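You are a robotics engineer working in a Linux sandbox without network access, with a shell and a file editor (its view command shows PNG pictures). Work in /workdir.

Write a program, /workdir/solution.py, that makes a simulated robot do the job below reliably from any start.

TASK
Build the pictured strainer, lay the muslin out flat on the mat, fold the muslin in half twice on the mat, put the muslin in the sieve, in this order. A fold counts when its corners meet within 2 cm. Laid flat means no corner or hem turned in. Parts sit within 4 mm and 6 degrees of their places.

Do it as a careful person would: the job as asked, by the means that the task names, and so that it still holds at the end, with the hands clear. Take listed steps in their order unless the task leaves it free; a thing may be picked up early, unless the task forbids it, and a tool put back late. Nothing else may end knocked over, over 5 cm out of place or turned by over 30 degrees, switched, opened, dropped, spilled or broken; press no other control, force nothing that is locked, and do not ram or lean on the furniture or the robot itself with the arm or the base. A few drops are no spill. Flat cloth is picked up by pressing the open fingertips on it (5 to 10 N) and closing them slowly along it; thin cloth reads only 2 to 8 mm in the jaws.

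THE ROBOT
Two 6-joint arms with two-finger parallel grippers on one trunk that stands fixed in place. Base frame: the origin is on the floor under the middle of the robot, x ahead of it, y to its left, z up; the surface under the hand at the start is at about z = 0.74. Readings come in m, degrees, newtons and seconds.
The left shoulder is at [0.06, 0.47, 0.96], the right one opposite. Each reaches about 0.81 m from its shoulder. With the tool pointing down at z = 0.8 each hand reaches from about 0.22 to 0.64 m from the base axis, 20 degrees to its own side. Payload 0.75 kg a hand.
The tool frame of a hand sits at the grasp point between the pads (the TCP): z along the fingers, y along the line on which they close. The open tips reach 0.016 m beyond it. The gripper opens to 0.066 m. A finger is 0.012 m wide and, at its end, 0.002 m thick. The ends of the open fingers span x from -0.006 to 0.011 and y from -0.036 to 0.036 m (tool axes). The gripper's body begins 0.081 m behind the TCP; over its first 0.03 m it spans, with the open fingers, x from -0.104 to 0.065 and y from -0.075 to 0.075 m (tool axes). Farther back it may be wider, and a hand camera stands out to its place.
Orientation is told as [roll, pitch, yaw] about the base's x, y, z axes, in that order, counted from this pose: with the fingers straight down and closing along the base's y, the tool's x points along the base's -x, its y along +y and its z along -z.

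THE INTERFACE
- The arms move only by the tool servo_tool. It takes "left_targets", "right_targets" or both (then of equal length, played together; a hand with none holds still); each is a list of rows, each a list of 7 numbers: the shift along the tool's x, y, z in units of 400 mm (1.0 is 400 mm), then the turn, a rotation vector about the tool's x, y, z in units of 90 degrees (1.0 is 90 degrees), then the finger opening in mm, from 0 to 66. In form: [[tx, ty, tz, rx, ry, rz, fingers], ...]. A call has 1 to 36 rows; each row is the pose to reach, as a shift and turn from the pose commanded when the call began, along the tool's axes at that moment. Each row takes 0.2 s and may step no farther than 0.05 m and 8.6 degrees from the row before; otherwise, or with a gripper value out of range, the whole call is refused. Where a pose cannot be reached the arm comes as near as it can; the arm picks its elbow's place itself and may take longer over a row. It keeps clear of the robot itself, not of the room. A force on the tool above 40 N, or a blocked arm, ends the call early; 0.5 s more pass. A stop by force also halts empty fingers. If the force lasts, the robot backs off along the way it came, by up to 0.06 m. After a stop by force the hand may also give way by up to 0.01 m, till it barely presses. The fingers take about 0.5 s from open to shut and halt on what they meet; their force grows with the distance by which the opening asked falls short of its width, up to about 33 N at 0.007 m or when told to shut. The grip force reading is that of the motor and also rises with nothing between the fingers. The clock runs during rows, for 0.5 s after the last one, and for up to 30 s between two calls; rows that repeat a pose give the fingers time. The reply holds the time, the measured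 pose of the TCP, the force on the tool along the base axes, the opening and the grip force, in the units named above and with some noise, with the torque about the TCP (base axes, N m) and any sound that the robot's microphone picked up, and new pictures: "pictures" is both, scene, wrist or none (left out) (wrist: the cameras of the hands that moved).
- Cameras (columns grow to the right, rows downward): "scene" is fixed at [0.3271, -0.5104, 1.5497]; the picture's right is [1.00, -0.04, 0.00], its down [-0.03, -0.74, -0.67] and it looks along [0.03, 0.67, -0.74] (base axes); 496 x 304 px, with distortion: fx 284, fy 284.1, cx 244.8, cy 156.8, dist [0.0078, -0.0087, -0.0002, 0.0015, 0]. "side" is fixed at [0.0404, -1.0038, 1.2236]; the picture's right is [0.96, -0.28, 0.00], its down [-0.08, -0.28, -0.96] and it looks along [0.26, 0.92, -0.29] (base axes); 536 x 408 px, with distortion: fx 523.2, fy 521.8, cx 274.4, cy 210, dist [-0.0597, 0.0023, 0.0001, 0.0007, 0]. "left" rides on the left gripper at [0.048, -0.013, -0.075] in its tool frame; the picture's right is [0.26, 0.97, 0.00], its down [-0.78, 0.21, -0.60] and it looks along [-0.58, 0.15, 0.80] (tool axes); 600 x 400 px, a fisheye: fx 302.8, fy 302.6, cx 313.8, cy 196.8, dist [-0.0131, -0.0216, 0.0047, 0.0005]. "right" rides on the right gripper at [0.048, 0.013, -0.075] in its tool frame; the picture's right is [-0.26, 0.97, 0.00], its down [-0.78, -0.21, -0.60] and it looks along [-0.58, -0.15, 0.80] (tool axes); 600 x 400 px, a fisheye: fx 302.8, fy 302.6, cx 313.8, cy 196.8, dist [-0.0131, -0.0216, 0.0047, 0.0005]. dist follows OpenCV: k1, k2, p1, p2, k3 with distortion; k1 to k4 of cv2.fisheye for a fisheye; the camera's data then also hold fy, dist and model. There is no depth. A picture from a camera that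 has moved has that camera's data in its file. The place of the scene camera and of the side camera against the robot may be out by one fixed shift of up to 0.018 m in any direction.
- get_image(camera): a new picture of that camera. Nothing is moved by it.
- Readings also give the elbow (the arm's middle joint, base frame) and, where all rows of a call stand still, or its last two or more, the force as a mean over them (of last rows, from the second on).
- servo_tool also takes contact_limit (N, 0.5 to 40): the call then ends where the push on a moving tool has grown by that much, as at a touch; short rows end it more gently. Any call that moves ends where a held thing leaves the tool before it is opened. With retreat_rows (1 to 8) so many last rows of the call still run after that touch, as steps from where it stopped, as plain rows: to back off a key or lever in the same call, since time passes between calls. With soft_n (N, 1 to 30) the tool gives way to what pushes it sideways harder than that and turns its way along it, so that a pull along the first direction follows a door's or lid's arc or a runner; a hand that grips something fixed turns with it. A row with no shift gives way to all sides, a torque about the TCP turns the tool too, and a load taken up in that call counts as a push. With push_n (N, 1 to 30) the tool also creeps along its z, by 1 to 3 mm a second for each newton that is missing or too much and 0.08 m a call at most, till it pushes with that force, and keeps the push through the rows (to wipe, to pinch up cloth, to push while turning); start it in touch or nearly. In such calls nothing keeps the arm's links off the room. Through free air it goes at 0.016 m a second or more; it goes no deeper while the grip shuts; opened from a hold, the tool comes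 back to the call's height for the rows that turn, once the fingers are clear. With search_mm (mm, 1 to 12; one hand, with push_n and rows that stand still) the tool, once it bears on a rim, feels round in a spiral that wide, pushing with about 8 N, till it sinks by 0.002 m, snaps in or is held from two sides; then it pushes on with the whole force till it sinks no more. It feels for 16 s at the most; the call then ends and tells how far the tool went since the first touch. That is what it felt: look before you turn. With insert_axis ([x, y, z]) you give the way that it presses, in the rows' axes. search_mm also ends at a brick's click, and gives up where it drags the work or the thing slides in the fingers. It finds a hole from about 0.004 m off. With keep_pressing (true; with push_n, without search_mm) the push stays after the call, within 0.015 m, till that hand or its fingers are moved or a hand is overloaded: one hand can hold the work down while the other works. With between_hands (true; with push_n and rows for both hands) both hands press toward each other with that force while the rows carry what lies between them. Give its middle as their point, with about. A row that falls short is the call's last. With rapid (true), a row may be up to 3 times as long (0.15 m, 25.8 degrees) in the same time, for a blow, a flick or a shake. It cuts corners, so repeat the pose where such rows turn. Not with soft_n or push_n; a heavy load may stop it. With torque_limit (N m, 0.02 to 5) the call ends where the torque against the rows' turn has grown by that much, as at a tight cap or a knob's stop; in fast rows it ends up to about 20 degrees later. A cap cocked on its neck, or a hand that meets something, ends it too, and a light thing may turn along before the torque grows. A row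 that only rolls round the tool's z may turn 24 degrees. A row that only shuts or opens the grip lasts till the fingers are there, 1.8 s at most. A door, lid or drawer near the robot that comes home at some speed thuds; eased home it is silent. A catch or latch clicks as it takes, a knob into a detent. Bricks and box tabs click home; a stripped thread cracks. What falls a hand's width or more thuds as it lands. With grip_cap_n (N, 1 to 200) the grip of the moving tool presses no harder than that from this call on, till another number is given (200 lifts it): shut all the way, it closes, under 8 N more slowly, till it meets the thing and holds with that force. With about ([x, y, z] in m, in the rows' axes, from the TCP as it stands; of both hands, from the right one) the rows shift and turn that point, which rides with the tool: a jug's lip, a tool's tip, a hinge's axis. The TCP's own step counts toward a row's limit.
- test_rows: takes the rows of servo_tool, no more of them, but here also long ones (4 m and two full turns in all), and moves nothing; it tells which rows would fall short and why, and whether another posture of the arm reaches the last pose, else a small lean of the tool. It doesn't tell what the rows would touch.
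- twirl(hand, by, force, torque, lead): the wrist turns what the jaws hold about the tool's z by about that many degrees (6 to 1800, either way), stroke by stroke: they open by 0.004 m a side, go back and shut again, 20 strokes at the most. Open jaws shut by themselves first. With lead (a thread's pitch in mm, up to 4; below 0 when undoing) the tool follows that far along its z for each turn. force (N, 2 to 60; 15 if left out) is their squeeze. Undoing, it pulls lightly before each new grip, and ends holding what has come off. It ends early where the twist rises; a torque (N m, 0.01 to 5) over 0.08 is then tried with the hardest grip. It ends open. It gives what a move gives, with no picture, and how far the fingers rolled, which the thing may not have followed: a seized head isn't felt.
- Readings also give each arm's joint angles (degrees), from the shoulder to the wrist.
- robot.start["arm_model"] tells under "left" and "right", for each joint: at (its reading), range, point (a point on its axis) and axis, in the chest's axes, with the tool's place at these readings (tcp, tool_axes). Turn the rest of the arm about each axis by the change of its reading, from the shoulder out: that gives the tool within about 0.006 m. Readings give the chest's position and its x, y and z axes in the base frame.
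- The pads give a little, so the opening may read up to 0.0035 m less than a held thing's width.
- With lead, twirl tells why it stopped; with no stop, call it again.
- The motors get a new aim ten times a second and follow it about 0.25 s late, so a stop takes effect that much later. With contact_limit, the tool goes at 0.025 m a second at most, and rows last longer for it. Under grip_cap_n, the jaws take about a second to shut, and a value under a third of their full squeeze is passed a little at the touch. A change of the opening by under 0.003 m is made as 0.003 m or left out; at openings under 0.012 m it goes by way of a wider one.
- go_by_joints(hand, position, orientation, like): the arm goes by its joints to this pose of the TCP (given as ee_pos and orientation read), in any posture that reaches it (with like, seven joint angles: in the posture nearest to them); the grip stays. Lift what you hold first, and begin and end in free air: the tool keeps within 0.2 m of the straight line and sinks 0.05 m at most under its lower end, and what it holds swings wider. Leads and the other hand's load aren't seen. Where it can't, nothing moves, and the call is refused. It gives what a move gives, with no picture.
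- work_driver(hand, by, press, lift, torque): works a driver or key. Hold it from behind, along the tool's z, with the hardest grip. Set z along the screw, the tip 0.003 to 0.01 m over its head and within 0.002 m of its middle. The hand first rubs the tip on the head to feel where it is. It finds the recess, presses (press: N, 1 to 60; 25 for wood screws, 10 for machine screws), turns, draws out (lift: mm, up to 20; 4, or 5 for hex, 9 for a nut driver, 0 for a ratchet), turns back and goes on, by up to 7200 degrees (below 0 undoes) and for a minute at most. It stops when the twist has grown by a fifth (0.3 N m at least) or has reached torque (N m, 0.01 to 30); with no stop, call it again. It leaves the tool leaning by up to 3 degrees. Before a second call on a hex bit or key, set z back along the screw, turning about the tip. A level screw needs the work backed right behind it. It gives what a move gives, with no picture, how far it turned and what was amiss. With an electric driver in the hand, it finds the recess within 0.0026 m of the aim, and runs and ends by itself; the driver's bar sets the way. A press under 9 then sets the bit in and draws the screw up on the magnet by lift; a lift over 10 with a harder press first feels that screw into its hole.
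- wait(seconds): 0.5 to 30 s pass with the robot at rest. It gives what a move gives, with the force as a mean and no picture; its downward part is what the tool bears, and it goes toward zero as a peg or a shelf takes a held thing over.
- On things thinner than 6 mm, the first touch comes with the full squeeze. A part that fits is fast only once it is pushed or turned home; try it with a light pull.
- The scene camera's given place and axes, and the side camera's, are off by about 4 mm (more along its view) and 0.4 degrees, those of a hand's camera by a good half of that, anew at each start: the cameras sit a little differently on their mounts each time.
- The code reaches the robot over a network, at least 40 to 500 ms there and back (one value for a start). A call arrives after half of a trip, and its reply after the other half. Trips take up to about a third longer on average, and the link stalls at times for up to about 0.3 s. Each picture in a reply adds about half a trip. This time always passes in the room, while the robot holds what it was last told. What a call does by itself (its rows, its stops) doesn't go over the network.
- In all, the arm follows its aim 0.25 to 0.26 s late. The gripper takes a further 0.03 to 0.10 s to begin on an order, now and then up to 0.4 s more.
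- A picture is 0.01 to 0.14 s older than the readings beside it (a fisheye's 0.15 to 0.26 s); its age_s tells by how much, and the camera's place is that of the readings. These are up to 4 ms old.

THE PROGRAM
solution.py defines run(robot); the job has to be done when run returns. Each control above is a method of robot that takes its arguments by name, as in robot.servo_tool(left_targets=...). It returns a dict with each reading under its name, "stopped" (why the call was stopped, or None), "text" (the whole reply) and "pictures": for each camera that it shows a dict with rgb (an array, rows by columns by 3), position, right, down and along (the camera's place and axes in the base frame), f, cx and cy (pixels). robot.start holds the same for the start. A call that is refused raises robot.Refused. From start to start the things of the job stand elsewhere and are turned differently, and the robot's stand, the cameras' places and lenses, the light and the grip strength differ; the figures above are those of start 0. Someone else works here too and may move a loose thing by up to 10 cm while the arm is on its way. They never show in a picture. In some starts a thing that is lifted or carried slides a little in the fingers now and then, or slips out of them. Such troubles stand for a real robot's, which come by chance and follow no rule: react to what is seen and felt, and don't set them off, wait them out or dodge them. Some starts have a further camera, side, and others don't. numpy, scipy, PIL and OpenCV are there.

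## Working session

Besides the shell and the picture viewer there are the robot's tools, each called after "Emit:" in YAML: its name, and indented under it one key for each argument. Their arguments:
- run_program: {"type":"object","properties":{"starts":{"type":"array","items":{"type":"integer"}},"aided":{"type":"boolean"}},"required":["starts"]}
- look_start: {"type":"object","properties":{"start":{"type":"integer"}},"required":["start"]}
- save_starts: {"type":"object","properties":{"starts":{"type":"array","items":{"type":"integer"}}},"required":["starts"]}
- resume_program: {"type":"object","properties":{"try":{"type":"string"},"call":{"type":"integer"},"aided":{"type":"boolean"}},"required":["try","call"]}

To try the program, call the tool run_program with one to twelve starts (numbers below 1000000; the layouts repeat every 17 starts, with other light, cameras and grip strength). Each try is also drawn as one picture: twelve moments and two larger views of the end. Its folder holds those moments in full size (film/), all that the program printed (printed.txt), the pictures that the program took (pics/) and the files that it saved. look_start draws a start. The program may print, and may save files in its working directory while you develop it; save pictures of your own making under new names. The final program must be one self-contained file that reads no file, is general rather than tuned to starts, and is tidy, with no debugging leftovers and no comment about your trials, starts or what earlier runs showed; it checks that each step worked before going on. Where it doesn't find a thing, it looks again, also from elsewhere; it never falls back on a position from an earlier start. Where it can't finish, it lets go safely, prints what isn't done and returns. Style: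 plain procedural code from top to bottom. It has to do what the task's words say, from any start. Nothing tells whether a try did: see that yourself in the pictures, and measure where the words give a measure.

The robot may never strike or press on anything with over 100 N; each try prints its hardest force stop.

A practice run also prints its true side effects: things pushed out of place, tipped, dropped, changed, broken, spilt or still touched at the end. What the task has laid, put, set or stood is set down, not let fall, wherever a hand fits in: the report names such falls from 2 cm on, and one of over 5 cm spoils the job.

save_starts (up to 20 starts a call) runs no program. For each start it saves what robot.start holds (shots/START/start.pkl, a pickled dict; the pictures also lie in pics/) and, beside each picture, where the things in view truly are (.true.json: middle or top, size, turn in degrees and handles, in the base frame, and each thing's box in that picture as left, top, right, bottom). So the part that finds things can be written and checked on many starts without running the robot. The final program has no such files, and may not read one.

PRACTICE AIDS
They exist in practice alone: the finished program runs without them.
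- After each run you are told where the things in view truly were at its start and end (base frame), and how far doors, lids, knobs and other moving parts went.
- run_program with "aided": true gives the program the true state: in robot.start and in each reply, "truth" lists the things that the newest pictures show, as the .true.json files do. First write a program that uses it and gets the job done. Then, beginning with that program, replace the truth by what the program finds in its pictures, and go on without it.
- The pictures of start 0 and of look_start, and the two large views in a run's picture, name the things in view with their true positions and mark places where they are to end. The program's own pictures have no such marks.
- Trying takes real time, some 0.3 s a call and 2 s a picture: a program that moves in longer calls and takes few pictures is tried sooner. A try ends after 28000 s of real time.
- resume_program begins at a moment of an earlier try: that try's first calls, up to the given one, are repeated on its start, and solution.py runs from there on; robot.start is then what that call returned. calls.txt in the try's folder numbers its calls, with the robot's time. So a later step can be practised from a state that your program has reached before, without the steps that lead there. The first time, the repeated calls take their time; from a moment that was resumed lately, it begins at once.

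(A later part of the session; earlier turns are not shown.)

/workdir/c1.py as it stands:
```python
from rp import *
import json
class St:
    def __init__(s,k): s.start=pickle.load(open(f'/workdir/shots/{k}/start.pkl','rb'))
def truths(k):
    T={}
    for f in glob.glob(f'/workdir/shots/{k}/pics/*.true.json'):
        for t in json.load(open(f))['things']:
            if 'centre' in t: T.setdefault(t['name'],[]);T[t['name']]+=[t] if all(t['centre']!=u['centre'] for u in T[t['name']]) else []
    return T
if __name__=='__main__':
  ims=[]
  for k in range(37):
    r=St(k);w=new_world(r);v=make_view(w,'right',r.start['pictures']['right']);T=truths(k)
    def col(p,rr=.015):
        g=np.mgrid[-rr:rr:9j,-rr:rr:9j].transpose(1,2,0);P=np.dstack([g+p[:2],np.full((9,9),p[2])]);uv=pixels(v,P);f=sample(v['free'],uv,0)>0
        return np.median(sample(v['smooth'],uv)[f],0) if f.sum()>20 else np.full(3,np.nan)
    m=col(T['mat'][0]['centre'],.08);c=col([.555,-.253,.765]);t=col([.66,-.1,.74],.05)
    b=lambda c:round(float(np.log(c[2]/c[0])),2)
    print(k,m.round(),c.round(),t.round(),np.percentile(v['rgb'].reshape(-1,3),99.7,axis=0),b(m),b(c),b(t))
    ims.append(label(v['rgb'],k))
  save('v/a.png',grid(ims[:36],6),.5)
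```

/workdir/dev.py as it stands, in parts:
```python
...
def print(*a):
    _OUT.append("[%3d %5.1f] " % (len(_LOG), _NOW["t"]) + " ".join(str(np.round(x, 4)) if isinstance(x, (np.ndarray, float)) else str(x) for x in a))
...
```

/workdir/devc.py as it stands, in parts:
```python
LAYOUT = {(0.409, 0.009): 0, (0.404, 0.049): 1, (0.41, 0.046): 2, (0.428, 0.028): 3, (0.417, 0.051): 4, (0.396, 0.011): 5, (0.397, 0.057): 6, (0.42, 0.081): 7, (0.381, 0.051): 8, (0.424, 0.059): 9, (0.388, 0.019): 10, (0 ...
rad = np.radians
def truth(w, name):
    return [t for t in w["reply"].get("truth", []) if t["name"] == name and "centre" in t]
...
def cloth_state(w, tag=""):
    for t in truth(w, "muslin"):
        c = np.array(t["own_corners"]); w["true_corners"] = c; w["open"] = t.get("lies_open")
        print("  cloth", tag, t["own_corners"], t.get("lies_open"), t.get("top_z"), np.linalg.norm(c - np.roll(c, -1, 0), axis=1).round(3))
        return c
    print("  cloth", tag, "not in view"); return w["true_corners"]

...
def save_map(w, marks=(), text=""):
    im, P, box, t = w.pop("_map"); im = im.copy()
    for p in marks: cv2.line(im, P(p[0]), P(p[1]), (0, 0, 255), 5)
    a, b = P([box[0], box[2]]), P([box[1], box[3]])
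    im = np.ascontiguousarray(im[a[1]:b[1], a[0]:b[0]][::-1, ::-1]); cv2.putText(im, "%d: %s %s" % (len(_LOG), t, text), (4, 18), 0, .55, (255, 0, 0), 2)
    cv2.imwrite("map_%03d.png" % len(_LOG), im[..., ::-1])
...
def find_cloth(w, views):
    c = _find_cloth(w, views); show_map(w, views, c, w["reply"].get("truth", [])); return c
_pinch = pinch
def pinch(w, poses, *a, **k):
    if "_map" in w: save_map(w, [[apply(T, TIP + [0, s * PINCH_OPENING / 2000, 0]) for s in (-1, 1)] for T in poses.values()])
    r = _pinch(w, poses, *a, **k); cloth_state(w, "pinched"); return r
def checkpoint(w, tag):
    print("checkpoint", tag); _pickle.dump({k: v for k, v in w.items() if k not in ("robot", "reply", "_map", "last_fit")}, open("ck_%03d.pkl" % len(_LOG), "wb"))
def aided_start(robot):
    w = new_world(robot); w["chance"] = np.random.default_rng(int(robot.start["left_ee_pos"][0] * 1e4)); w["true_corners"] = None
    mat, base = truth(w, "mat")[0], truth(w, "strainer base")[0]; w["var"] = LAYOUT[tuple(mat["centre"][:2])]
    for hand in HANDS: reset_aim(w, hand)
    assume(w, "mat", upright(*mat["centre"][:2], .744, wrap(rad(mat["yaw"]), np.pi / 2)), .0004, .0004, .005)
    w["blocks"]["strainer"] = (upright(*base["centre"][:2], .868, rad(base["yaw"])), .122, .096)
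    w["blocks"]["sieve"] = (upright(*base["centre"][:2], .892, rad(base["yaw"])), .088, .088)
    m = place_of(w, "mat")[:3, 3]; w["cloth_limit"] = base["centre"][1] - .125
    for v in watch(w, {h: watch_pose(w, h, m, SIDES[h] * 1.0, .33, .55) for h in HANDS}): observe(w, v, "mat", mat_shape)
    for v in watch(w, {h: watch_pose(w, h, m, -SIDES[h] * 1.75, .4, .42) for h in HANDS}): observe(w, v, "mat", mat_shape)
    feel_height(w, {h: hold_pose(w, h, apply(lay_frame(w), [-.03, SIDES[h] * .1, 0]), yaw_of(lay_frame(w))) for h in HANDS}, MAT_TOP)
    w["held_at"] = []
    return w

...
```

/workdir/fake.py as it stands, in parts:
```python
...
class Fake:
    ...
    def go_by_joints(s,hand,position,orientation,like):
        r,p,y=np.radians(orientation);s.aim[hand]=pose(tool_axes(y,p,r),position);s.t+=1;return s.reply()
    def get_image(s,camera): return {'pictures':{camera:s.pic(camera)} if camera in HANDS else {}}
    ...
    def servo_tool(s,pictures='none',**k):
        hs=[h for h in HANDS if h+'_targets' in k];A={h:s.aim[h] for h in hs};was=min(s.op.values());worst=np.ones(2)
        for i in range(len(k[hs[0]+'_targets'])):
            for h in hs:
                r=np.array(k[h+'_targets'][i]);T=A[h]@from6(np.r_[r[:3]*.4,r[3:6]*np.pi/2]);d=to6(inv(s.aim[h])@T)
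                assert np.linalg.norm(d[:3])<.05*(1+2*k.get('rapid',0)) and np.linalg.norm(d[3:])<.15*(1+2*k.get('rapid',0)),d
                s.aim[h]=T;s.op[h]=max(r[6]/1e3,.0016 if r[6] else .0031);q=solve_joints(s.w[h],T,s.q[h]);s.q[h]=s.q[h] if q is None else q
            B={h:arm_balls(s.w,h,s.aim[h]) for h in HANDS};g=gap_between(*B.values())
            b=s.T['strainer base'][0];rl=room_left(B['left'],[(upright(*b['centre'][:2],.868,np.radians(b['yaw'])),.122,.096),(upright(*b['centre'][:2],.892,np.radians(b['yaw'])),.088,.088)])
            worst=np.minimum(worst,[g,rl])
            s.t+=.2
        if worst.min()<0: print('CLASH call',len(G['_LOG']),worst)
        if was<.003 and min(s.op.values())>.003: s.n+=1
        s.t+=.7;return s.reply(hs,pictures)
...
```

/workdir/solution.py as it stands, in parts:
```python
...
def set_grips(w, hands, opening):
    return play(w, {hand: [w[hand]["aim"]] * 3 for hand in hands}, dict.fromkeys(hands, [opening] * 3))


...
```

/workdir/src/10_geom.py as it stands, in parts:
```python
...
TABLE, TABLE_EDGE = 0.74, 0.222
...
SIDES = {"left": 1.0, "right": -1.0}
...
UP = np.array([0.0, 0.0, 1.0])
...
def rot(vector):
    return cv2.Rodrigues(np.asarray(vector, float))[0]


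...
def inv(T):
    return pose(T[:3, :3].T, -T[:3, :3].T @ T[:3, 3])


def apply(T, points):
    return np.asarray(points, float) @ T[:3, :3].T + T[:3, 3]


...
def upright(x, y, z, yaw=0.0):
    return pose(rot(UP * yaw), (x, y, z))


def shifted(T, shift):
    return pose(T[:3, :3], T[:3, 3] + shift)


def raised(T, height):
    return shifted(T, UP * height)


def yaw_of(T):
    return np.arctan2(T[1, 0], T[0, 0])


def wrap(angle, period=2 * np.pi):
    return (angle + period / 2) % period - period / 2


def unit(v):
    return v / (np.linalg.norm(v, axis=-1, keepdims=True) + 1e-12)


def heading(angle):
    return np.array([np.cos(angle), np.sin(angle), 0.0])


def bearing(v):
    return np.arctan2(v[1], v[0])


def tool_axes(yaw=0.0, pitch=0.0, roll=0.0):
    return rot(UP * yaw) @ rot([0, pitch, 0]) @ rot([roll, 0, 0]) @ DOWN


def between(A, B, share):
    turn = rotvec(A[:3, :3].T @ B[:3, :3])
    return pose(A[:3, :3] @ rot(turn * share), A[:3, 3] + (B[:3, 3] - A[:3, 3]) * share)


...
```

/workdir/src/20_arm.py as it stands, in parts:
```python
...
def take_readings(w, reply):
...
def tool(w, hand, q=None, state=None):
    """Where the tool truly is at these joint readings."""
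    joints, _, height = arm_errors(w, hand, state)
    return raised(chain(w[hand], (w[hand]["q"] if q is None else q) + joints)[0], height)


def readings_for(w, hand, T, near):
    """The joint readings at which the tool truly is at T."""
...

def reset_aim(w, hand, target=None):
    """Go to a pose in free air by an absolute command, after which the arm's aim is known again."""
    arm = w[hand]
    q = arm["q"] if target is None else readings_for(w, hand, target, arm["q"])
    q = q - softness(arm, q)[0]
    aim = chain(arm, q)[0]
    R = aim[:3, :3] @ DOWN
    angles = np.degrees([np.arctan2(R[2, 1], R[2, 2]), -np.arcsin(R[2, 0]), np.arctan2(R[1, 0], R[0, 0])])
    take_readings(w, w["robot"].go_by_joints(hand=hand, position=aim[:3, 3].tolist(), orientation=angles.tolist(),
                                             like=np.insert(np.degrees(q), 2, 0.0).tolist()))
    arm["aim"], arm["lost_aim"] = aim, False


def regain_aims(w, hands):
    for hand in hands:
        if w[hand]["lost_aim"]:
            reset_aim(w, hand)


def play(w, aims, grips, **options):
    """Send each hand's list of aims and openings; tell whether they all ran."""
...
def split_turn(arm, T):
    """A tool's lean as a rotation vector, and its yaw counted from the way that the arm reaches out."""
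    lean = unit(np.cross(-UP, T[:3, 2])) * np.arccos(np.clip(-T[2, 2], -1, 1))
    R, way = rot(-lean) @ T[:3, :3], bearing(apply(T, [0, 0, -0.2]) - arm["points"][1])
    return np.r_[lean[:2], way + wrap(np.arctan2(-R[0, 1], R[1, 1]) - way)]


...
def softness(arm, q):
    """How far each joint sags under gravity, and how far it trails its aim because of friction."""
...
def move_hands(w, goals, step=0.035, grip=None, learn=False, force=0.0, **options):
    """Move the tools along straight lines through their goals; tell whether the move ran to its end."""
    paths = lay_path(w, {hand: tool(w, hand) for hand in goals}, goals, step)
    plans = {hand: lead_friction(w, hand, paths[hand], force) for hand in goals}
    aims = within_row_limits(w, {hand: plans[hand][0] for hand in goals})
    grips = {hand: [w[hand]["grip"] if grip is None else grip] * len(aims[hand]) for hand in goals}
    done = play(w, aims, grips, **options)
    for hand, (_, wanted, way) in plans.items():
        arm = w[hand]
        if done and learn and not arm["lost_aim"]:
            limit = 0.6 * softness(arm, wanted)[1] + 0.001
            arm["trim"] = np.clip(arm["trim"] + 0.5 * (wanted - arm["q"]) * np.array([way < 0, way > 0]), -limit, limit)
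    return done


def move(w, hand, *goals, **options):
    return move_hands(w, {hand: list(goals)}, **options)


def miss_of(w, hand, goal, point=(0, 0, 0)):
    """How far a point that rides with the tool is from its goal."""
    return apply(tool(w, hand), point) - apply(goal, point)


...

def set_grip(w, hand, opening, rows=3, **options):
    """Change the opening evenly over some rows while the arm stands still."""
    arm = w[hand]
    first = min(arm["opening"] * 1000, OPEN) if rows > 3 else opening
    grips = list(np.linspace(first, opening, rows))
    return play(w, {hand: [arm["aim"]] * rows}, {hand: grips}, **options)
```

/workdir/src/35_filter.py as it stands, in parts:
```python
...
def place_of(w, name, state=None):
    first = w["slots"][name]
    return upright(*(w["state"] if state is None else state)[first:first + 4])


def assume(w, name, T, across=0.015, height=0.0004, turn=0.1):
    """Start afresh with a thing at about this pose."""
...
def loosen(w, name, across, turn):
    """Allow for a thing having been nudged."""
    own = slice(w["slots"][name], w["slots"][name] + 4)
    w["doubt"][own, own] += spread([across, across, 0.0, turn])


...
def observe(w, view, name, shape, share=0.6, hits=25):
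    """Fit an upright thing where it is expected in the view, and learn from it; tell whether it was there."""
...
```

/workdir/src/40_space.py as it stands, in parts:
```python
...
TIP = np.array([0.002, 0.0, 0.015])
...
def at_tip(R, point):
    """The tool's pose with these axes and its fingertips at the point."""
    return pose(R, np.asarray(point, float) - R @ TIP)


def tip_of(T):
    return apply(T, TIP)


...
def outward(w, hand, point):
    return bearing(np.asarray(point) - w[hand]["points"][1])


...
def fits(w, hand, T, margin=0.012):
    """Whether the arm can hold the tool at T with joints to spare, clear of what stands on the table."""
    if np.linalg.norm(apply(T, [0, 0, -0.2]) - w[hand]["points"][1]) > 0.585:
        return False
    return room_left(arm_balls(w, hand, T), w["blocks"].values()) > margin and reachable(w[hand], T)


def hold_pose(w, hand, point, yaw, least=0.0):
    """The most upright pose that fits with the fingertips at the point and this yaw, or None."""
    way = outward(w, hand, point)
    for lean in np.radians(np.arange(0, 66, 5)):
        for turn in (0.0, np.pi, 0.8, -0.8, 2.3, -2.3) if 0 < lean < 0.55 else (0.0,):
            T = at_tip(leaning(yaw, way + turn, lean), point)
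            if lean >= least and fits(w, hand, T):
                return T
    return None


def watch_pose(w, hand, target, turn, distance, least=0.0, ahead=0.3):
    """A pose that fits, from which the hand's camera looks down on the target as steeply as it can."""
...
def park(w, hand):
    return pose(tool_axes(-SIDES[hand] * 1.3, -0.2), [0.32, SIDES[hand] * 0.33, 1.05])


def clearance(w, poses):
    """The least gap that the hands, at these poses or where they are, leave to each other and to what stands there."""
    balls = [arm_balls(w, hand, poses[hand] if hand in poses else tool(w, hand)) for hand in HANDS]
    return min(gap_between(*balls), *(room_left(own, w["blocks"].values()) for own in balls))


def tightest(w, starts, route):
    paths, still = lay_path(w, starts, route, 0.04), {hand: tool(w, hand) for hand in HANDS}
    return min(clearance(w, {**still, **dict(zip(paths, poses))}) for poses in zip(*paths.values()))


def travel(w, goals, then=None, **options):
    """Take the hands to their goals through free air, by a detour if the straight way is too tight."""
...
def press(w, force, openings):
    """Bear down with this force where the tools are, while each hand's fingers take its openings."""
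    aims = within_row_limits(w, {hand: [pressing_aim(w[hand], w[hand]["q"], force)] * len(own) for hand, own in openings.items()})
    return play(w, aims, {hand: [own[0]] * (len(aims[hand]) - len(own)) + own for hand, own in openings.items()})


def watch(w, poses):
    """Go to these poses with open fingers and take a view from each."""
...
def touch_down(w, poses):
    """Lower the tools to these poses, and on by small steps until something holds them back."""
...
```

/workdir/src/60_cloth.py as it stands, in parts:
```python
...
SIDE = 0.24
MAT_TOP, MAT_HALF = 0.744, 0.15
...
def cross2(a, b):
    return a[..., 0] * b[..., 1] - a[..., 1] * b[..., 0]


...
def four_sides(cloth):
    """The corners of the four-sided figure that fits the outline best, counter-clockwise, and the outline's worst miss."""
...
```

```bash
cd /workdir && cp -r src src_015 && python3 - <<'E'
s=open('src/20_arm.py').read()
s=s.replace('''    grips = {hand: [w[hand]["grip"] if grip is None else grip] * len(aims[hand]) for hand in goals}
''','''    lasts = grip if isinstance(grip, dict) else {hand: [w[hand]["grip"] if grip is None else grip] for hand in goals}
    grips = {hand: ([lasts[hand][0]] * len(aims[hand]) + lasts[hand])[-len(aims[hand]):] for hand in goals}
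''')
s=s.replace('''"""Move the tools along straight lines through their goals; tell whether the move ran to its end."""''','''"""Move the tools along straight lines through their goals; tell whether the move ran to its end.

    `grip` is one opening, or each hand's openings in the last rows; `force` bears down on the way."""''')
s=s.replace('''    take_readings(w, w["robot"].go_by_joints(hand=hand, position=aim[:3, 3].tolist(), orientation=angles.tolist(),
                                             like=np.insert(np.degrees(q), 2, 0.0).tolist()))
''','''    try:
        take_readings(w, w["robot"].go_by_joints(hand=hand, position=aim[:3, 3].tolist(), orientation=angles.tolist(),
                                                 like=np.insert(np.degrees(q), 2, 0.0).tolist()))
    except w["robot"].Refused:
        return
''')
s=s.replace('''def reset_aim(w, hand, target=None):
    """Go to a pose in free air by an absolute command, after which the arm's aim is known again."""
    arm = w[hand]
    q = arm["q"] if target is None else readings_for(w, hand, target, arm["q"])
    q = q - softness(arm, q)[0]
''','''def reset_aim(w, hand):
    """Stay in place by an absolute command, after which the arm's aim is known again."""
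    arm = w[hand]
    q = arm["q"] - softness(arm, arm["q"])[0]
''')
a=s.index('def set_grip')
s=s[:a]+'''def set_grips(w, hands, opening, **options):
    """Change the opening while the arms stand still."""
    return play(w, {hand: [w[hand]["aim"]] * 2 for hand in hands}, dict.fromkeys(hands, [opening] * 2), **options)
'''
open('src/20_arm.py','w').write(s)

s=open('src/60_cloth.py').read()
s+='''

def corner_gaps(cloth):
    """The corners of the whole square that fits the outline best, and how far the outline falls short of each."""
    corners = four_sides(cloth)[0]
    spokes = ((corners - corners.mean(0)) @ [1, 1j] * (-1j) ** np.arange(4)).sum()
    ideal = (SIDE + 0.002) / np.sqrt(2) * spokes / abs(spokes) * 1j ** np.arange(4)
    ideal = corners.mean(0) + np.c_[ideal.real, ideal.imag]
    return ideal, np.array([max(-depth_in(cloth, corner), 0.0) for corner in ideal])


def side_lengths(corners):
    return np.linalg.norm(np.roll(corners, -1, 0) - corners, axis=1)


def depth_in(cloth, point):
    """How far a point lies inside the muslin's outline."""
    return cv2.pointPolygonTest(1000 * cloth["outline"].astype(np.float32), (1000 * point[0], 1000 * point[1]), True) / 1000


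def on_mat_by(w, point):
    """How far a point lies inside the mat's edge."""
    return MAT_HALF - np.abs(apply(inv(place_of(w, "mat")), [point[0], point[1], MAT_TOP])[:2]).max()


def look_at_cloth(w, target):
    """Find the muslin near the target, with both cameras if both hands reach there."""
    views = []
    loosen(w, "mat", 0.004, 0.025)
    for turn, distance in ((1.75, 0.42), (0.2, 0.38), (-1.0, 0.38)):
        poses = {hand: watch_pose(w, hand, target, -SIDES[hand] * turn, distance, 0.42 if turn > 1 else 0.0) for hand in HANDS}
        if turn < 1 or target[1] < -0.15 or poses["left"] is None:
            poses["left"] = park(w, "left")
        if poses["right"] is None:
            poses["right"] = park(w, "right")
        new = watch(w, poses)
        for view in new:
            observe(w, view, "mat", mat_shape)
        views += new
        cloth = find_cloth(w, views)
        if cloth is not None and len(cloth["cut"]) < 8:
            break
        if cloth is not None:
            target = cloth["middle"]
    return cloth
'''
open('src/60_cloth.py','w').write(s)
E
cat > src/63_pinch.py <<'E'


# ---------------------------------------------------------------- pinching the muslin
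# A style tells where the outer and the inner finger start and where they meet, counted inward from the muslin's edge.
# A scoop sweeps the outer finger along the mat against the inner one, and takes all layers by a short tab;
# a ridge has both fingers on the cloth, and gathers its top layer alone.

SCOOP, WIDE_SCOOP, RIDGE = (-0.007, 0.021, 0.021), (-0.009, 0.035, 0.035), (0.006, 0.048, 0.027)
PINCH_PUSH, HEM_INSET = 7.0, 0.008


def level_pose(w, hand, spot, yaw):
    """The most upright pose that fits with both fingertips level on the spot at this yaw, and its cost; or None."""
    for pitch in sorted(np.radians(np.arange(-50, 51, 5)), key=abs):
        T = raised(at_tip(tool_axes(yaw, pitch), spot), 0.006 * abs(np.sin(pitch)))
        if fits(w, hand, T, 0.008) and fits(w, hand, raised(T, 0.04), 0.008):
            return (pitch / 0.6) ** 2 + 0.1 * wrap(yaw - outward(w, hand, spot)) ** 2, T
    return None


def grasps_at(w, hand, edge, way, style):
    """The ways for a hand to pinch in this style from the edge point inward along `way`."""
    outer, inner, meet = style
    spot = edge + (outer + inner) / 2 * way
    spot[2] = (MAT_TOP if on_mat_by(w, edge + inner * way) > 0 else TABLE) + 0.001
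    tilt = 0.0 if outer > 0 else 0.06 if (on_mat_by(w, edge + outer * way) > 0) == (spot[2] > MAT_TOP) else 0.03
    found = []
    for option in (level_pose(w, hand, spot, bearing(way) + flip) for flip in (-np.pi / 2, np.pi / 2)):
        if option is not None:
            T = at_tip(rot(np.cross(way, UP) * tilt) @ option[1][:3, :3], tip_of(option[1]))
            found.append({"cost": option[0], "pose": T, "way": way, "style": style,
                          "held": shifted(T, (meet - (outer + inner) / 2) * way)})
    return found


def on_one_level(w, edge, way, style):
    """Whether the mat's edge leaves the fingers free to close in this style."""
    outer, inner = (on_mat_by(w, edge + far * way) for far in style[:2])
    return max(outer, inner) < -0.006 or inner > 0.006 and outer > (0.001 if style[0] > 0 else -0.016)


def edge_grasps(w, hand, cloth, point, way, style):
    """The ways for a hand to pinch the muslin's edge near a point, closing along `way`."""
    for aside in sorted(np.arange(-0.024, 0.025, 0.002), key=abs):
        track = [point + aside * np.cross(UP, way) + far * way for far in np.arange(-0.01, 0.02, 0.001)]
        edge = next((spot for spot in track if depth_in(cloth, spot) > 0.0005), None)
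        if edge is None or depth_in(cloth, edge + style[1] * way) < HEM_INSET:
            continue
        for extra, own in enumerate([style] + [tuple(np.add(RIDGE, deeper)) for deeper in np.arange(0.0, 0.035, 0.006)]):
            if on_one_level(w, edge, way, own):
                return [dict(grasp, cost=grasp["cost"] + 20 * abs(aside) + 0.6 * extra + (extra > 0))
                        for grasp in grasps_at(w, hand, edge, way, own)]
        break
    return []


def widened(grasp):
    """The grasp to try where this one came up empty."""
    outer, inner, meet = grasp["style"]
    style = WIDE_SCOOP if outer < 0 else (outer - 0.007, inner + 0.007, meet)
    return dict(grasp, style=style, pose=shifted(grasp["pose"], (style[0] + style[1] - outer - inner) / 2 * grasp["way"]),
                held=shifted(grasp["held"], (style[2] - meet) * grasp["way"]))


def opening_for(grasp):
    return 1000 * (grasp["style"][1] - grasp["style"][0])


def holds_cloth(w, hand):
    return w[hand]["opening"] > 0.0008


def close_on_cloth(w, grasps):
    """Press the open fingertips down, close them slowly, and lift a little."""
    touch_down(w, {hand: grasp["pose"] for hand, grasp in grasps.items()})
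    press(w, PINCH_PUSH, {hand: [opening_for(grasp)] for hand, grasp in grasps.items()})
    for h, g in grasps.items(): print('pressed', h, g["style"], miss_of(w, h, g["pose"], TIP) * 1e3, w[h]['force'], np.degrees(split_turn(w[h], g["pose"])).round())  # DEV
    goals, grips = {}, {}
    for hand, grasp in grasps.items():
        wide = opening_for(grasp)
        grips[hand] = [*np.linspace(wide, 13.0, 6), 0.0, 0.0, 0.0]
        sunk = miss_of(w, hand, grasp["pose"], TIP)[2]
        goals[hand] = [raised(between(grasp["pose"], grasp["held"], 1 - grip / wide), sunk) for grip in grips[hand][1:7]]
    if not move_hands(w, goals, step=0.012, grip=grips, force=PINCH_PUSH):
        press(w, PINCH_PUSH, dict.fromkeys(grasps, [0.0] * 2))
    for h, g in grasps.items(): print('shut', h, w[h]['opening'], miss_of(w, h, g["held"], TIP) * 1e3, w[h]['force'])  # DEV
    for _ in range(3):
        if move_hands(w, {hand: [raised(grasp["held"], 0.025)] for hand, grasp in grasps.items()}, step=0.012, grip=0.0):
            break
    print('lifted', [w[h]['opening'] for h in grasps])  # DEV
    regain_aims(w, grasps)


def pinch(w, grasps):
    """Take the muslin with these grasps, widening those that come up empty; tell whether all hands hold it."""
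    for hand in HANDS:
        if hand not in grasps:
            travel(w, {hand: park(w, hand)})
    travel(w, {hand: raised(grasp["pose"], 0.09) for hand, grasp in grasps.items()},
           {hand: [raised(grasp["pose"], 0.014)] for hand, grasp in grasps.items()},
           grip={hand: [opening_for(grasp)] for hand, grasp in grasps.items()}, learn=True)
    close_on_cloth(w, grasps)
    empty = {hand: widened(grasp) for hand, grasp in grasps.items() if not holds_cloth(w, hand)}
    if empty and clearance(w, {hand: grasp["pose"] for hand, grasp in empty.items()}) > 0:
        grasps.update(empty)
        move_hands(w, {hand: [raised(grasp["pose"], 0.016)] for hand, grasp in empty.items()},
                   grip={hand: [opening_for(grasp)] for hand, grasp in empty.items()})
        close_on_cloth(w, empty)
    if all(holds_cloth(w, hand) for hand in grasps):
        return True
    move_hands(w, {hand: [raised(grasp["held"], 0.003)] for hand, grasp in grasps.items()}, step=0.012)
    let_go(w, {hand: -grasp["way"] for hand, grasp in grasps.items()})
    return False


def carry(w, routes, step):
    """Take the muslin along the routes; if it slips, go on with what is still held. Tell whether it all arrived."""
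    if not move_hands(w, routes, step=step) and any(holds_cloth(w, hand) for hand in routes):
        regain_aims(w, routes)
        move_hands(w, {hand: route[-1:] for hand, route in routes.items()}, step=step)
    return all(holds_cloth(w, hand) for hand in routes)


def let_go(w, aways, stroke=0.03, force=0.0, poses=None):
    """Open the fingers and stroke them off the muslin, each hand its own way, so that the tab it held lies down."""
    poses = poses or {hand: tool(w, hand) for hand in aways}
    set_grips(w, aways, 16.0)
    ends = {}
    for hand, away in aways.items():
        steps = [shifted(poses[hand], share * stroke * away) for share in (1.0, 0.75, 0.5, 0.25, 0.0)]
        ends[hand] = next((T for T in steps if fits(w, hand, T, 0.002)), steps[-1])
    for goals, options in (({hand: [T] for hand, T in ends.items()}, {"step": 0.008, "force": force}),
                           ({hand: [raised(T, 0.07)] for hand, T in ends.items()}, {})):
        for _ in range(3):
            if move_hands(w, goals, grip=16.0, **options):
                break
        print("stroked", *[(h, miss_of(w, h, goals[h][0], TIP) * 1e3, w[h]["force"]) for h in goals]) if options else 0  # DEV
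E
cat > src/65_handle.py <<'E'


# ---------------------------------------------------------------- laying the muslin out

BEST_SKEW, IRON = 0.4, 2.5


def staleness(w, jut):
    """1 for a point where a hand lately let go or failed, else 0."""
    return float(any(np.linalg.norm((jut["point"] - point)[:2]) < 0.05 for point in w["held_at"]))


def trail_route(w, hand, T):
    """Poses that lift the muslin from the pinch at T and trail it down across the mat, toward the hand's side; or None."""
    along, yaw = np.array([0.0, SIDES[hand], 0.0]), split_turn(w[hand], T)[2]
    for nearer in np.arange(0.0, 0.1, 0.015):
        middle = place_of(w, "mat")[:3, 3] + [-0.6 * nearer, -0.025, 0.0]
        points = [tip_of(T) + UP * 0.25, middle + (nearer - 0.13) * along + UP * (0.35 - nearer),
                  middle + (nearer - 0.13) * along + UP * (0.27 - nearer), middle + 0.09 * along + UP * 0.05,
                  middle + 0.12 * along + UP * 0.006]
        route = [hold_pose(w, hand, point, yaw) for point in points]
        if all(step is not None for step in route):
            return route
    return None


def draw_out(w, cloth):
    """Lift the muslin by one point of its outline, and lay it out lengthwise over the mat."""
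    options = [(jut["turn"] + 2 * jut["likeness"] - 0.3 * (grasp["cost"] + skew ** 2) - staleness(w, jut)
                + w["chance"].uniform(0, 0.2), hand, grasp, jut)
               for hand in HANDS for jut in jutting_points(cloth) for skew in (0.0, 0.5, -0.5)
               for grasp in edge_grasps(w, hand, cloth, jut["point"], heading(jut["inward"] + skew), SCOOP)]
    for _, hand, grasp, jut in sorted(options, key=lambda option: -option[0]):
        route = trail_route(w, hand, grasp["held"])
        if route is not None:
            w["held_at"], w["doubled"] = [jut["point"]], False
            if pinch(w, {hand: grasp}):
                carry(w, {hand: route}, 0.035)
                w["held_at"] = []
                let_go(w, {hand: np.array([0.0, SIDES[hand], 0.0])})
            return


def lay_frame(w):
    mat = place_of(w, "mat")
    return upright(*mat[:3, 3], wrap(yaw_of(mat), np.pi / 2))


def lay_route(w, hand, plan, grasp, width):
    """A hand's poses from holding the muslin up, `width` from the other hand, to having trailed it down; or None."""
    inset = abs(cross2(plan["span"], tip_of(grasp["held"]) - plan["pair"][hand]["point"]))
    end = SIDE / 2 - min(inset, 0.025) if plan["hem"] else 0.07
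    across = min(width / 2 - 0.008, 0.108) - (hand == "right") * width
    yaw = split_turn(w[hand], grasp["held"])[2] + plan["swing"]
    route = [hold_pose(w, hand, apply(lay_frame(w), [plan["way"] * (end - behind), across, height]), yaw)
             for behind, height in ((0.27, 0.27), (0.235, 0.19), (0.065, 0.045), (0.0, 0.003))]
    return route if all(T is not None and abs(split_turn(w[hand], T)[2] - yaw) < 1 for T in route) else None


def plan_spread(w, cloth, pair, hem):
    """How both hands pinch these two points and lay the muslin down with the same side up, or None."""
    span = pair["left"]["point"] - pair["right"]["point"]
    plan = {"pair": pair, "hem": hem, "span": unit(span), "swing": wrap(yaw_of(lay_frame(w)) + np.pi / 2 - bearing(span)),
            "way": np.sign(cross2(span, cloth["middle"] - pair["right"]["point"]))}
    options = {hand: [dict(grasp, cost=grasp["cost"] + 2 * (skew - BEST_SKEW) ** 2)
                      for skew in (BEST_SKEW, -0.4, 0.0, 0.8, 1.2, 1.57)
                      for grasp in edge_grasps(w, hand, cloth, pair[hand]["point"], -SIDES[hand] * heading(
                          bearing(span) - SIDES[hand] * plan["way"] * skew), pair[hand]["style"])] for hand in HANDS}
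    tried = 0
    for both in sorted(((a, b) for a in options["left"] for b in options["right"]), key=lambda p: p[0]["cost"] + p[1]["cost"]):
        grasps = dict(zip(HANDS, both))
        held = {hand: grasp["held"] for hand, grasp in grasps.items()}
        if any(grasp.get("useless") for grasp in both) or clearance(w, held) < 0.006:
            continue
        width = np.linalg.norm(tip_of(held["left"]) - tip_of(held["right"]))
        routes = {hand: lay_route(w, hand, plan, grasps[hand], width) for hand in HANDS}
        for hand in HANDS:
            grasps[hand]["useless"] = routes[hand] is None
        if all(routes.values()):
            routes = {hand: [raised(held[hand], 0.17)] + routes[hand] for hand in HANDS}
            if tightest(w, held, routes) > 0.003:
                return dict(plan, grasps=grasps, routes=routes, cost=both[0]["cost"] + both[1]["cost"] + 0.5 * plan["swing"] ** 2)
            tried += 1
            if tried > 4:
                break
    return None


def choose_spread(w, cloth):
    """The plan for the two points of the outline that are most like the ends of one hem, or None."""
    juts, outline, pairs = jutting_points(cloth), cloth["outline"], []
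    for jut in juts:
        layered = cloth["share"] < 0.7 and not staleness(w, jut) and w["doubled"]
        jut["style"] = RIDGE if layered else SCOOP
    for first in juts:
        for second in juts:
            span = second["point"] - first["point"]
            length, count = np.linalg.norm(span), (second["index"] - first["index"]) % len(outline)
            if length < 0.15 or count > len(outline) / 2:
                continue
            bulge = np.abs(cross2(unit(span), np.roll(outline, -first["index"], 0)[:count] - first["point"][:2])).max()
            hem = bulge < 0.018 and 0.19 < length < 0.262
            stale = staleness(w, first), staleness(w, second)
            score = (first["likeness"] + second["likeness"] + 0.3 * (first["turn"] + second["turn"]) + 4 * length
                     + hem * (1 + 2 * max(first["likeness"], second["likeness"])) - 0.3 * sum(stale) - 4 * min(stale)
                     + w["chance"].uniform(0, 0.2))
            pairs += [(score, dict(zip(HANDS, pair)), hem) for pair in ((first, second), (second, first))
                      if pair[0]["point"][1] - pair[1]["point"][1] > -0.06]
    best = None
    for score, pair, hem in sorted(pairs, key=lambda pair: -pair[0]):
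        if best is not None and score < best["score"]:
            break
        plan = plan_spread(w, cloth, pair, hem)
        if plan is not None and (best is None or score - 0.3 * plan["cost"] > best["score"]):
            best = dict(plan, score=score - 0.3 * plan["cost"])
    return best


def hands_apart(w):
    return np.linalg.norm(tip_of(tool(w, "left")) - tip_of(tool(w, "right")))


def draw_taut(w, poses, step):
    """Move the hands apart from these poses until they lag."""
    along = tip_of(poses["left"]) - tip_of(poses["right"])
    for extra in np.arange(step, 0.25, step):
        move_hands(w, {hand: [shifted(poses[hand], SIDES[hand] * unit(along) * extra / 2)] for hand in HANDS}, step=0.012)
        lag = np.linalg.norm(along) + extra - hands_apart(w)
        print("stretch", round(hands_apart(w), 4), round(lag * 1e3, 1), w["left"]["opening"], w["right"]["opening"])  # DEV
        if lag > 0.007 or hands_apart(w) > 1.3 * SIDE or not all(holds_cloth(w, hand) for hand in HANDS):
            break


def spread_out(w, plan):
    """Lift the muslin with both hands, draw it taut, and trail it down on the mat."""
    grasps, routes = plan["grasps"], plan["routes"]
    w["held_at"] = [jut["point"] for jut in plan["pair"].values()]
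    if not pinch(w, grasps):
        return
    held = carry(w, {hand: routes[hand][:2] for hand in HANDS}, 0.035)
    if held:
        draw_taut(w, {hand: routes[hand][1] for hand in HANDS}, 0.014 if plan["hem"] else 0.022)
        w["doubled"] = hands_apart(w) > SIDE - 0.01
        plan["hem"] = not w["doubled"] and (plan["hem"] or hands_apart(w) > 0.18)
        taut = {hand: lay_route(w, hand, plan, grasps[hand], hands_apart(w) - 0.004) for hand in HANDS}
        routes = taut if all(taut.values()) else routes
    cloth_state(w, "hanging")  # DEV
    held = carry(w, {hand: routes[hand][-4:] for hand in HANDS}, 0.024)
    cloth_state(w, "down")  # DEV
    w["held_at"] = [tip_of(tool(w, hand)) for hand in HANDS]
    let_go(w, {hand: -rot(UP * plan["swing"]) @ grasps[hand]["way"] for hand in HANDS}, 0.036, IRON * held,
           {hand: routes[hand][-1] for hand in HANDS})
E
cat > src/70_fold.py <<'E'


# ---------------------------------------------------------------- folding

MIDDLE_RIDGE = (0.001, 0.045, 0.023)
FOLD_SHORT = 0.003


def middle_routes(w, hand, spot, way):
    """Ways for a hand to lift a point of the fold line and trail both halves down behind it: (cost, grasp, poses)."""
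    end = spot + way * (0.055 - (spot - place_of(w, "mat")[:3, 3]) @ way)
    points = [spot + UP * 0.11] + [end - way * behind + UP * height for behind, height in
                                   ((0.19, 0.13), (0.14, 0.098), (0.045, 0.04), (0.0, 0.008))]
    found = []
    for grasp in grasps_at(w, hand, spot - MIDDLE_RIDGE[2] * way, way, MIDDLE_RIDGE):
        route = [hold_pose(w, hand, point, split_turn(w[hand], grasp["pose"])[2]) for point in points]
        if all(T is not None for T in route):
            found.append((grasp["cost"] + max(np.linalg.norm(split_turn(w[hand], T)[:2]) for T in route), grasp, route))
    return found


def fold_first(w, corners):
    """Lift the flat muslin along its middle line, so that its halves hang together, and trail them down."""
    corners, plans = np.c_[corners, np.full(4, MAT_TOP)], []
    for k in range(4):
        a, b, c, d = np.roll(corners, -k, 0)
        left, right = sorted([(a + b) / 2, (c + d) / 2], key=lambda point: -point[1])
        way = unit(np.cross(UP, a + b - c - d))
        for inset in (0.14, 0.2) if left[1] - right[1] > 0.5 * SIDE else ():
            plans += [(one[0] + other[0] + 3 * inset, way, {"left": one, "right": other})
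                      for one in middle_routes(w, "left", left + inset * (right - left), way)
                      for other in middle_routes(w, "right", right + inset * (left - right), way)]
    for _, way, both in sorted(plans, key=lambda plan: plan[0]):
        grasps, routes = ({hand: both[hand][k] for hand in HANDS} for k in (1, 2))
        if tightest(w, {hand: grasps[hand]["pose"] for hand in HANDS}, routes) < 0.006:
            continue
        if not pinch(w, grasps):
            return False
        held = carry(w, {hand: routes[hand][:2] for hand in HANDS}, 0.025)
        cloth_state(w, "hanging")  # DEV
        held = carry(w, {hand: routes[hand][2:] for hand in HANDS}, 0.018) and held
        cloth_state(w, "down")  # DEV
        w["held_at"], w["doubled"], w["creased"] = [tip_of(tool(w, hand)) for hand in HANDS], True, way
        let_go(w, dict.fromkeys(HANDS, way), 0.024)
        return held
    return False


def tipped(w, hand, R, point, way, angle):
    """A pose at the point, turned from the axes R by up to `angle` so that the fingers point back against `way`."""
    for own in np.arange(angle, -0.7, -0.05):
        T = at_tip(rot(np.cross(UP, way) * own) @ R, point)
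        if fits(w, hand, T, 0.006):
            return T
    return None


def turning_route(w, hand, grasp, start, goal):
    """The poses that turn the edge pinched near `start` over onto `goal`, or None."""
    way, first = unit(goal - start), tip_of(grasp["held"])
    last = goal - (first - start) @ way * way - FOLD_SHORT * way + (first - start - (first - start) @ way * way)
    reach = (last - first) @ way / 2
    route = [tipped(w, hand, grasp["held"][:3, :3], (first + last) / 2 - reach * np.cos(angle) * way
                    + UP * (0.01 + 0.75 * reach * np.sin(angle)), way, 0.5 * min(angle / 2.2, 1.0))
             for angle in np.linspace(0.6, np.pi, 7)]
    return route if all(T is not None for T in route) else None


def fold_second(w, corners):
    """Scoop up one end of the doubled muslin and turn it over onto the other."""
    corners, plans = np.c_[corners, np.full(4, MAT_TOP)], []
    for k in range(4):
        a, b, c, d = np.roll(corners, -k, 0)
        share = 0.5 - 0.08 * np.sign((b - a) @ w["creased"])
        start, goal = a + share * (b - a), d + share * (c - d)
        way = unit(c + d - a - b)
        for hand in HANDS if np.linalg.norm(goal - start) > 0.8 * SIDE and on_one_level(w, start, way, SCOOP) else ():
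            for grasp in grasps_at(w, hand, start, way, SCOOP):
                route = turning_route(w, hand, grasp, start, goal)
                if route is not None:
                    plans.append((grasp["cost"] + 2 * route[-1][:3, 2] @ way + (on_mat_by(w, start) < 0.008), hand, grasp, start, goal))
    if not plans:
        return False
    _, hand, grasp, start, goal = min(plans, key=lambda plan: plan[0])
    grasps = {hand: grasp}
    if not pinch(w, grasps):
        return False
    route = turning_route(w, hand, grasps[hand], start, goal) or turning_route(w, hand, grasp, start, goal)
    held = carry(w, {hand: route}, 0.014)
    cloth_state(w, "down")  # DEV
    w["held_at"], w["creased"] = [], -grasp["way"]
    let_go(w, {hand: grasp["way"]}, 0.03, poses={hand: raised(route[-1], -0.002)})
    return held


def sieve_route(w, grasp):
    """The left hand's poses that take the hanging muslin over the sieve and trail it in, and the way it trails; or None."""
    sieve, routes = place_of(w, "sieve"), []
    floor = sieve[:3, 3] - UP * 0.03
    for way in (heading(yaw_of(sieve) + k * np.pi / 2) for k in range(4)):
        yaw = split_turn(w["left"], grasp["held"])[2] + wrap(bearing(way) - bearing(-grasp["way"]))
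        lifted = np.r_[tip_of(grasp["held"])[:2], floor[2] + 0.18]
        points = [lifted] + [floor + way * ahead + UP * height for ahead, height in
                             ((-0.055, 0.18), (-0.055, 0.122), (-0.02, 0.098), (0.025, 0.055), (0.046, 0.014))]
        yaws = [split_turn(w["left"], grasp["held"])[2]] + [yaw] * 5
        route = [hold_pose(w, "left", point, own, blocks=False) for point, own in zip(points, yaws)]
        if all(T is not None for T in route) and abs(split_turn(w["left"], route[-1])[2] - yaw) < 1:
            routes.append((abs(yaw - yaws[0]) + 4 * np.linalg.norm(split_turn(w["left"], route[-1])[:2]), route, way))
    return min(routes, key=lambda option: option[0])[1:] if routes else None


def put_in_sieve(w, corners):
    """Scoop up the folded muslin by its last fold and lay it in the sieve; tell whether it arrived."""
    corners = np.c_[corners, np.full(4, MAT_TOP)]
    k = max(range(4), key=lambda k: (corners[k] + corners[k - 3]) @ w["creased"])
    a, b, c, d = np.roll(corners, -k, 0)
    for grasp in sorted(grasps_at(w, "left", (a + b) / 2, unit(c + d - a - b), CARRY_SCOOP), key=lambda grasp: grasp["cost"]):
        plan = sieve_route(w, grasp)
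        if plan is not None and pinch(w, {"left": grasp}):
            route, way = plan
            held = carry(w, {"left": route[:1]}, 0.025) and carry(w, {"left": route[1:2]}, 0.025)
            cloth_state(w, "hanging")  # DEV
            held = held and carry(w, {"left": route[2:]}, 0.012)
            cloth_state(w, "down")  # DEV
            set_grips(w, ["left"], 16.0)
            move(w, "left", shifted(tool(w, "left"), 0.006 * way + UP * 0.02), raised(tool(w, "left"), 0.1), grip=16.0, step=0.02)
            return held
    return False


CARRY_SCOOP = (-0.008, 0.024, 0.024)
E
python3 - <<'E'
s=open('/workdir/src/40_space.py').read()
s=s.replace('''def hold_pose(w, hand, point, yaw, least=0.0):''','''def hold_pose(w, hand, point, yaw, blocks=True):''')
s=s.replace('''            if lean >= least and fits(w, hand, T):''','''            if fits(w, hand, T, 0.012 if blocks else -1.0):''')
open('/workdir/src/40_space.py','w').write(s)
s=open('/workdir/devc.py').read()
a=s.index('def pinch(');b=s.index('def checkpoint')
s=s[:a]+'''def pinch(w, grasps):
    if "_map" in w: save_map(w, [[apply(g["pose"], TIP + [0, s * opening_for(g) / 2000, 0]) for s in (-1, 1)] for g in grasps.values()])
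    r = _pinch(w, grasps); cloth_state(w, "pinched"); return r
'''+s[b:]
s=s.replace('''    w["held_at"] = []
''','''    w["held_at"] = []; w["doubled"] = False; w["true_sieve"] = sv
''').replace('''w["var"] = LAYOUT''','''sv = [t for t in truth(w, "sieve") if t["centre"][2] > .75][0]; w["var"] = LAYOUT''')
s+='''
def see(w, target):
    cloth = look_at_cloth(w, target); cloth_state(w, "seen %.2f" % cloth["share"])
    corners, miss = four_sides(cloth); gaps = corner_gaps(cloth)[1]
    print("quad", miss, side_lengths(corners), "gaps", (gaps * 1e3).round())
    return cloth, corners, miss, gaps
'''
open('/workdir/devc.py','w').write(s)
E
cat > t5.py <<'E'

def run(robot):
    global BEST_SKEW, IRON
    w = aided_start(robot); m = place_of(w, "mat")[:3, 3]; v = w["var"]
    BEST_SKEW = [.05, .4, .75][v % 3]
    target = np.array([.52, -.22, MAT_TOP]); flat = False
    for k in range(8):
        checkpoint(w, k)
        cloth, corners, miss, gaps = see(w, target)
        flat = cloth["share"] > .965 and gaps.max() < .013 and side_lengths(corners).min() > .226
        if flat or k == 7: break
        plan = choose_spread(w, cloth) if cloth["middle"][1] > -.15 else None
        if plan: print("plan", plan["score"], plan["hem"], plan["way"]); spread_out(w, plan)
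        else: draw_out(w, cloth)
        target = m + [0, -.02, 0] if cloth_state(w).mean(0)[1] > -.15 else cloth["middle"]
    if flat:
        for step in (fold_first, fold_second):
            checkpoint(w, "fold"); print("fold plan")
            if not step(w, corners): return
            cloth, corners, miss, gaps = see(w, target)
        checkpoint(w, "sieve"); sv = w["true_sieve"]
        assume(w, "sieve", upright(*sv["centre"][:2], .774, rad(sv["yaw"])))
        put_in_sieve(w, corners); cloth_state(w, "end"); w["robot"].get_image(camera="scene")
    if "_map" in w: save_map(w)
E
./mk t5.py; sed -i 's/s.op\[h\]=max(r\[6\]\/1e3,.0016 if r\[6\] else .0031)/s.op[h]=max(r[6]\/1e3,.0016)/; s/if was<.003 and min(s.op.values())>.003: s.n+=1/if was<.003 and min(s.op.values())>.003 and 15<min(s.op.values())*1e3<17: s.n+=1/' fake.py;  time python3 fake.py 0 7 12; grep -E "plan|seen|Error|TIGHT|pressed" /tmp/fk/log.txt | cut -c1-150
```

```text
start 0
wall 9 cpu 9 02.4]   cloth end [[0.544, -0.183, 0.741], [0.49, -0.228, 0.741], [0.584, -0.291, 0.767], [0.629, -0.221, 0.741]] 0.22 0.789 [0.07  0.116 0.087 0.093]
start 7
wall 8 cpu 8 50.8]   cloth end [[0.544, -0.183, 0.741], [0.49, -0.228, 0.741], [0.584, -0.291, 0.767], [0.629, -0.221, 0.741]] 0.22 0.789 [0.07  0.116 0.087 0.093]
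start 12
wall 9 cpu 9 28.1]   cloth end [[0.544, -0.183, 0.741], [0.49, -0.228, 0.741], [0.584, -0.291, 0.767], [0.629, -0.221, 0.741]] 0.22 0.789 [0.07  0.116 0.087 0.093]
[ 11  31.7]   cloth seen 0.20 [[0.544, -0.183, 0.741], [0.49, -0.228, 0.741], [0.584, -0.291, 0.767], [0.629, -0.221, 0.741]] 0.22 0.789 [0.07  0.116 
[ 15  41.3] pressed right (-0.007, 0.021, 0.021) [-8.7423 -2.746   3.1109] [0 0 0] [ 3.  2. 38.]
[ 23  64.5]   cloth seen 0.23 [[0.544, -0.183, 0.741], [0.49, -0.228, 0.741], [0.584, -0.291, 0.767], [0.629, -0.221, 0.741]] 0.22 0.789 [0.07  0.116 
[ 28  76.2] pressed right (-0.007, 0.021, 0.021) [-6.536  -6.6355 -1.0424] [0 0 0] [ 3.  1. 25.]
[ 35  98.7]   cloth seen 0.46 [[0.544, -0.183, 0.741], [0.49, -0.228, 0.741], [0.584, -0.291, 0.767], [0.629, -0.221, 0.741]] 0.22 0.789 [0.07  0.116 
[ 35  98.7] plan 5.314 True 1.0
[ 39 111.5] pressed left (-0.007, 0.021, 0.021) [-5.9118  5.727  -1.2879] [0 0 0] [-2. -2. 44.]
[ 39 111.5] pressed right (-0.007, 0.021, 0.021) [-8.542  -8.4116 -3.6904] [0 0 0] [ 25. -17.  49.]
[ 57 154.9]   cloth seen 0.80 [[0.544, -0.183, 0.741], [0.49, -0.228, 0.741], [0.584, -0.291, 0.767], [0.629, -0.221, 0.741]] 0.22 0.789 [0.07  0.116 
[ 57 154.9] plan 5.8352 True 1.0
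[ 61 166.7] pressed left (-0.007, 0.021, 0.021) [-8.2743  5.3643 -1.9097] [0 0 0] [-4. -4. -8.]
[ 61 166.7] pressed right (-0.007, 0.021, 0.021) [-7.7668 -7.5226 -2.9794] [0 0 0] [  2. -20.  -3.]
[ 79 211.9]   cloth seen 0.98 [[0.544, -0.183, 0.741], [0.49, -0.228, 0.741], [0.584, -0.291, 0.767], [0.629, -0.221, 0.741]] 0.22 0.789 [0.07  0.116 
[ 79 211.9] fold plan
[ 84 226.8] pressed left (0.001, 0.045, 0.023) [-6.5812  5.7694 -1.4016] [0 0 0] [ 0. -0. 90.]
[ 84 226.8] pressed right (0.001, 0.045, 0.023) [-6.1234 -6.9537 -0.9075] [0 0 0] [  0.  -0. -90.]
[ 93 254.3]   cloth seen 0.49 [[0.544, -0.183, 0.741], [0.49, -0.228, 0.741], [0.584, -0.291, 0.767], [0.629, -0.221, 0.741]] 0.22 0.789 [0.07  0.116 
[ 93 254.3] fold plan
[ 98 269.2] pressed left (-0.007, 0.021, 0.021) [-4.509  8.577 -3.555] [0 0 0] [  3. -20.  -1.]
[105 290.5]   cloth seen 0.24 [[0.544, -0.183, 0.741], [0.49, -0.228, 0.741], [0.584, -0.291, 0.767], [0.629, -0.221, 0.741]] 0.22 0.789 [0.07  0.116 
[110 305.4] pressed left (-0.008, 0.024, 0.024) [-4.5508  8.7351 -4.0664] [0 0 0] [  3. -25.  -1.]
real	0m26.177s
user	0m25.759s
sys	0m0.548s
```

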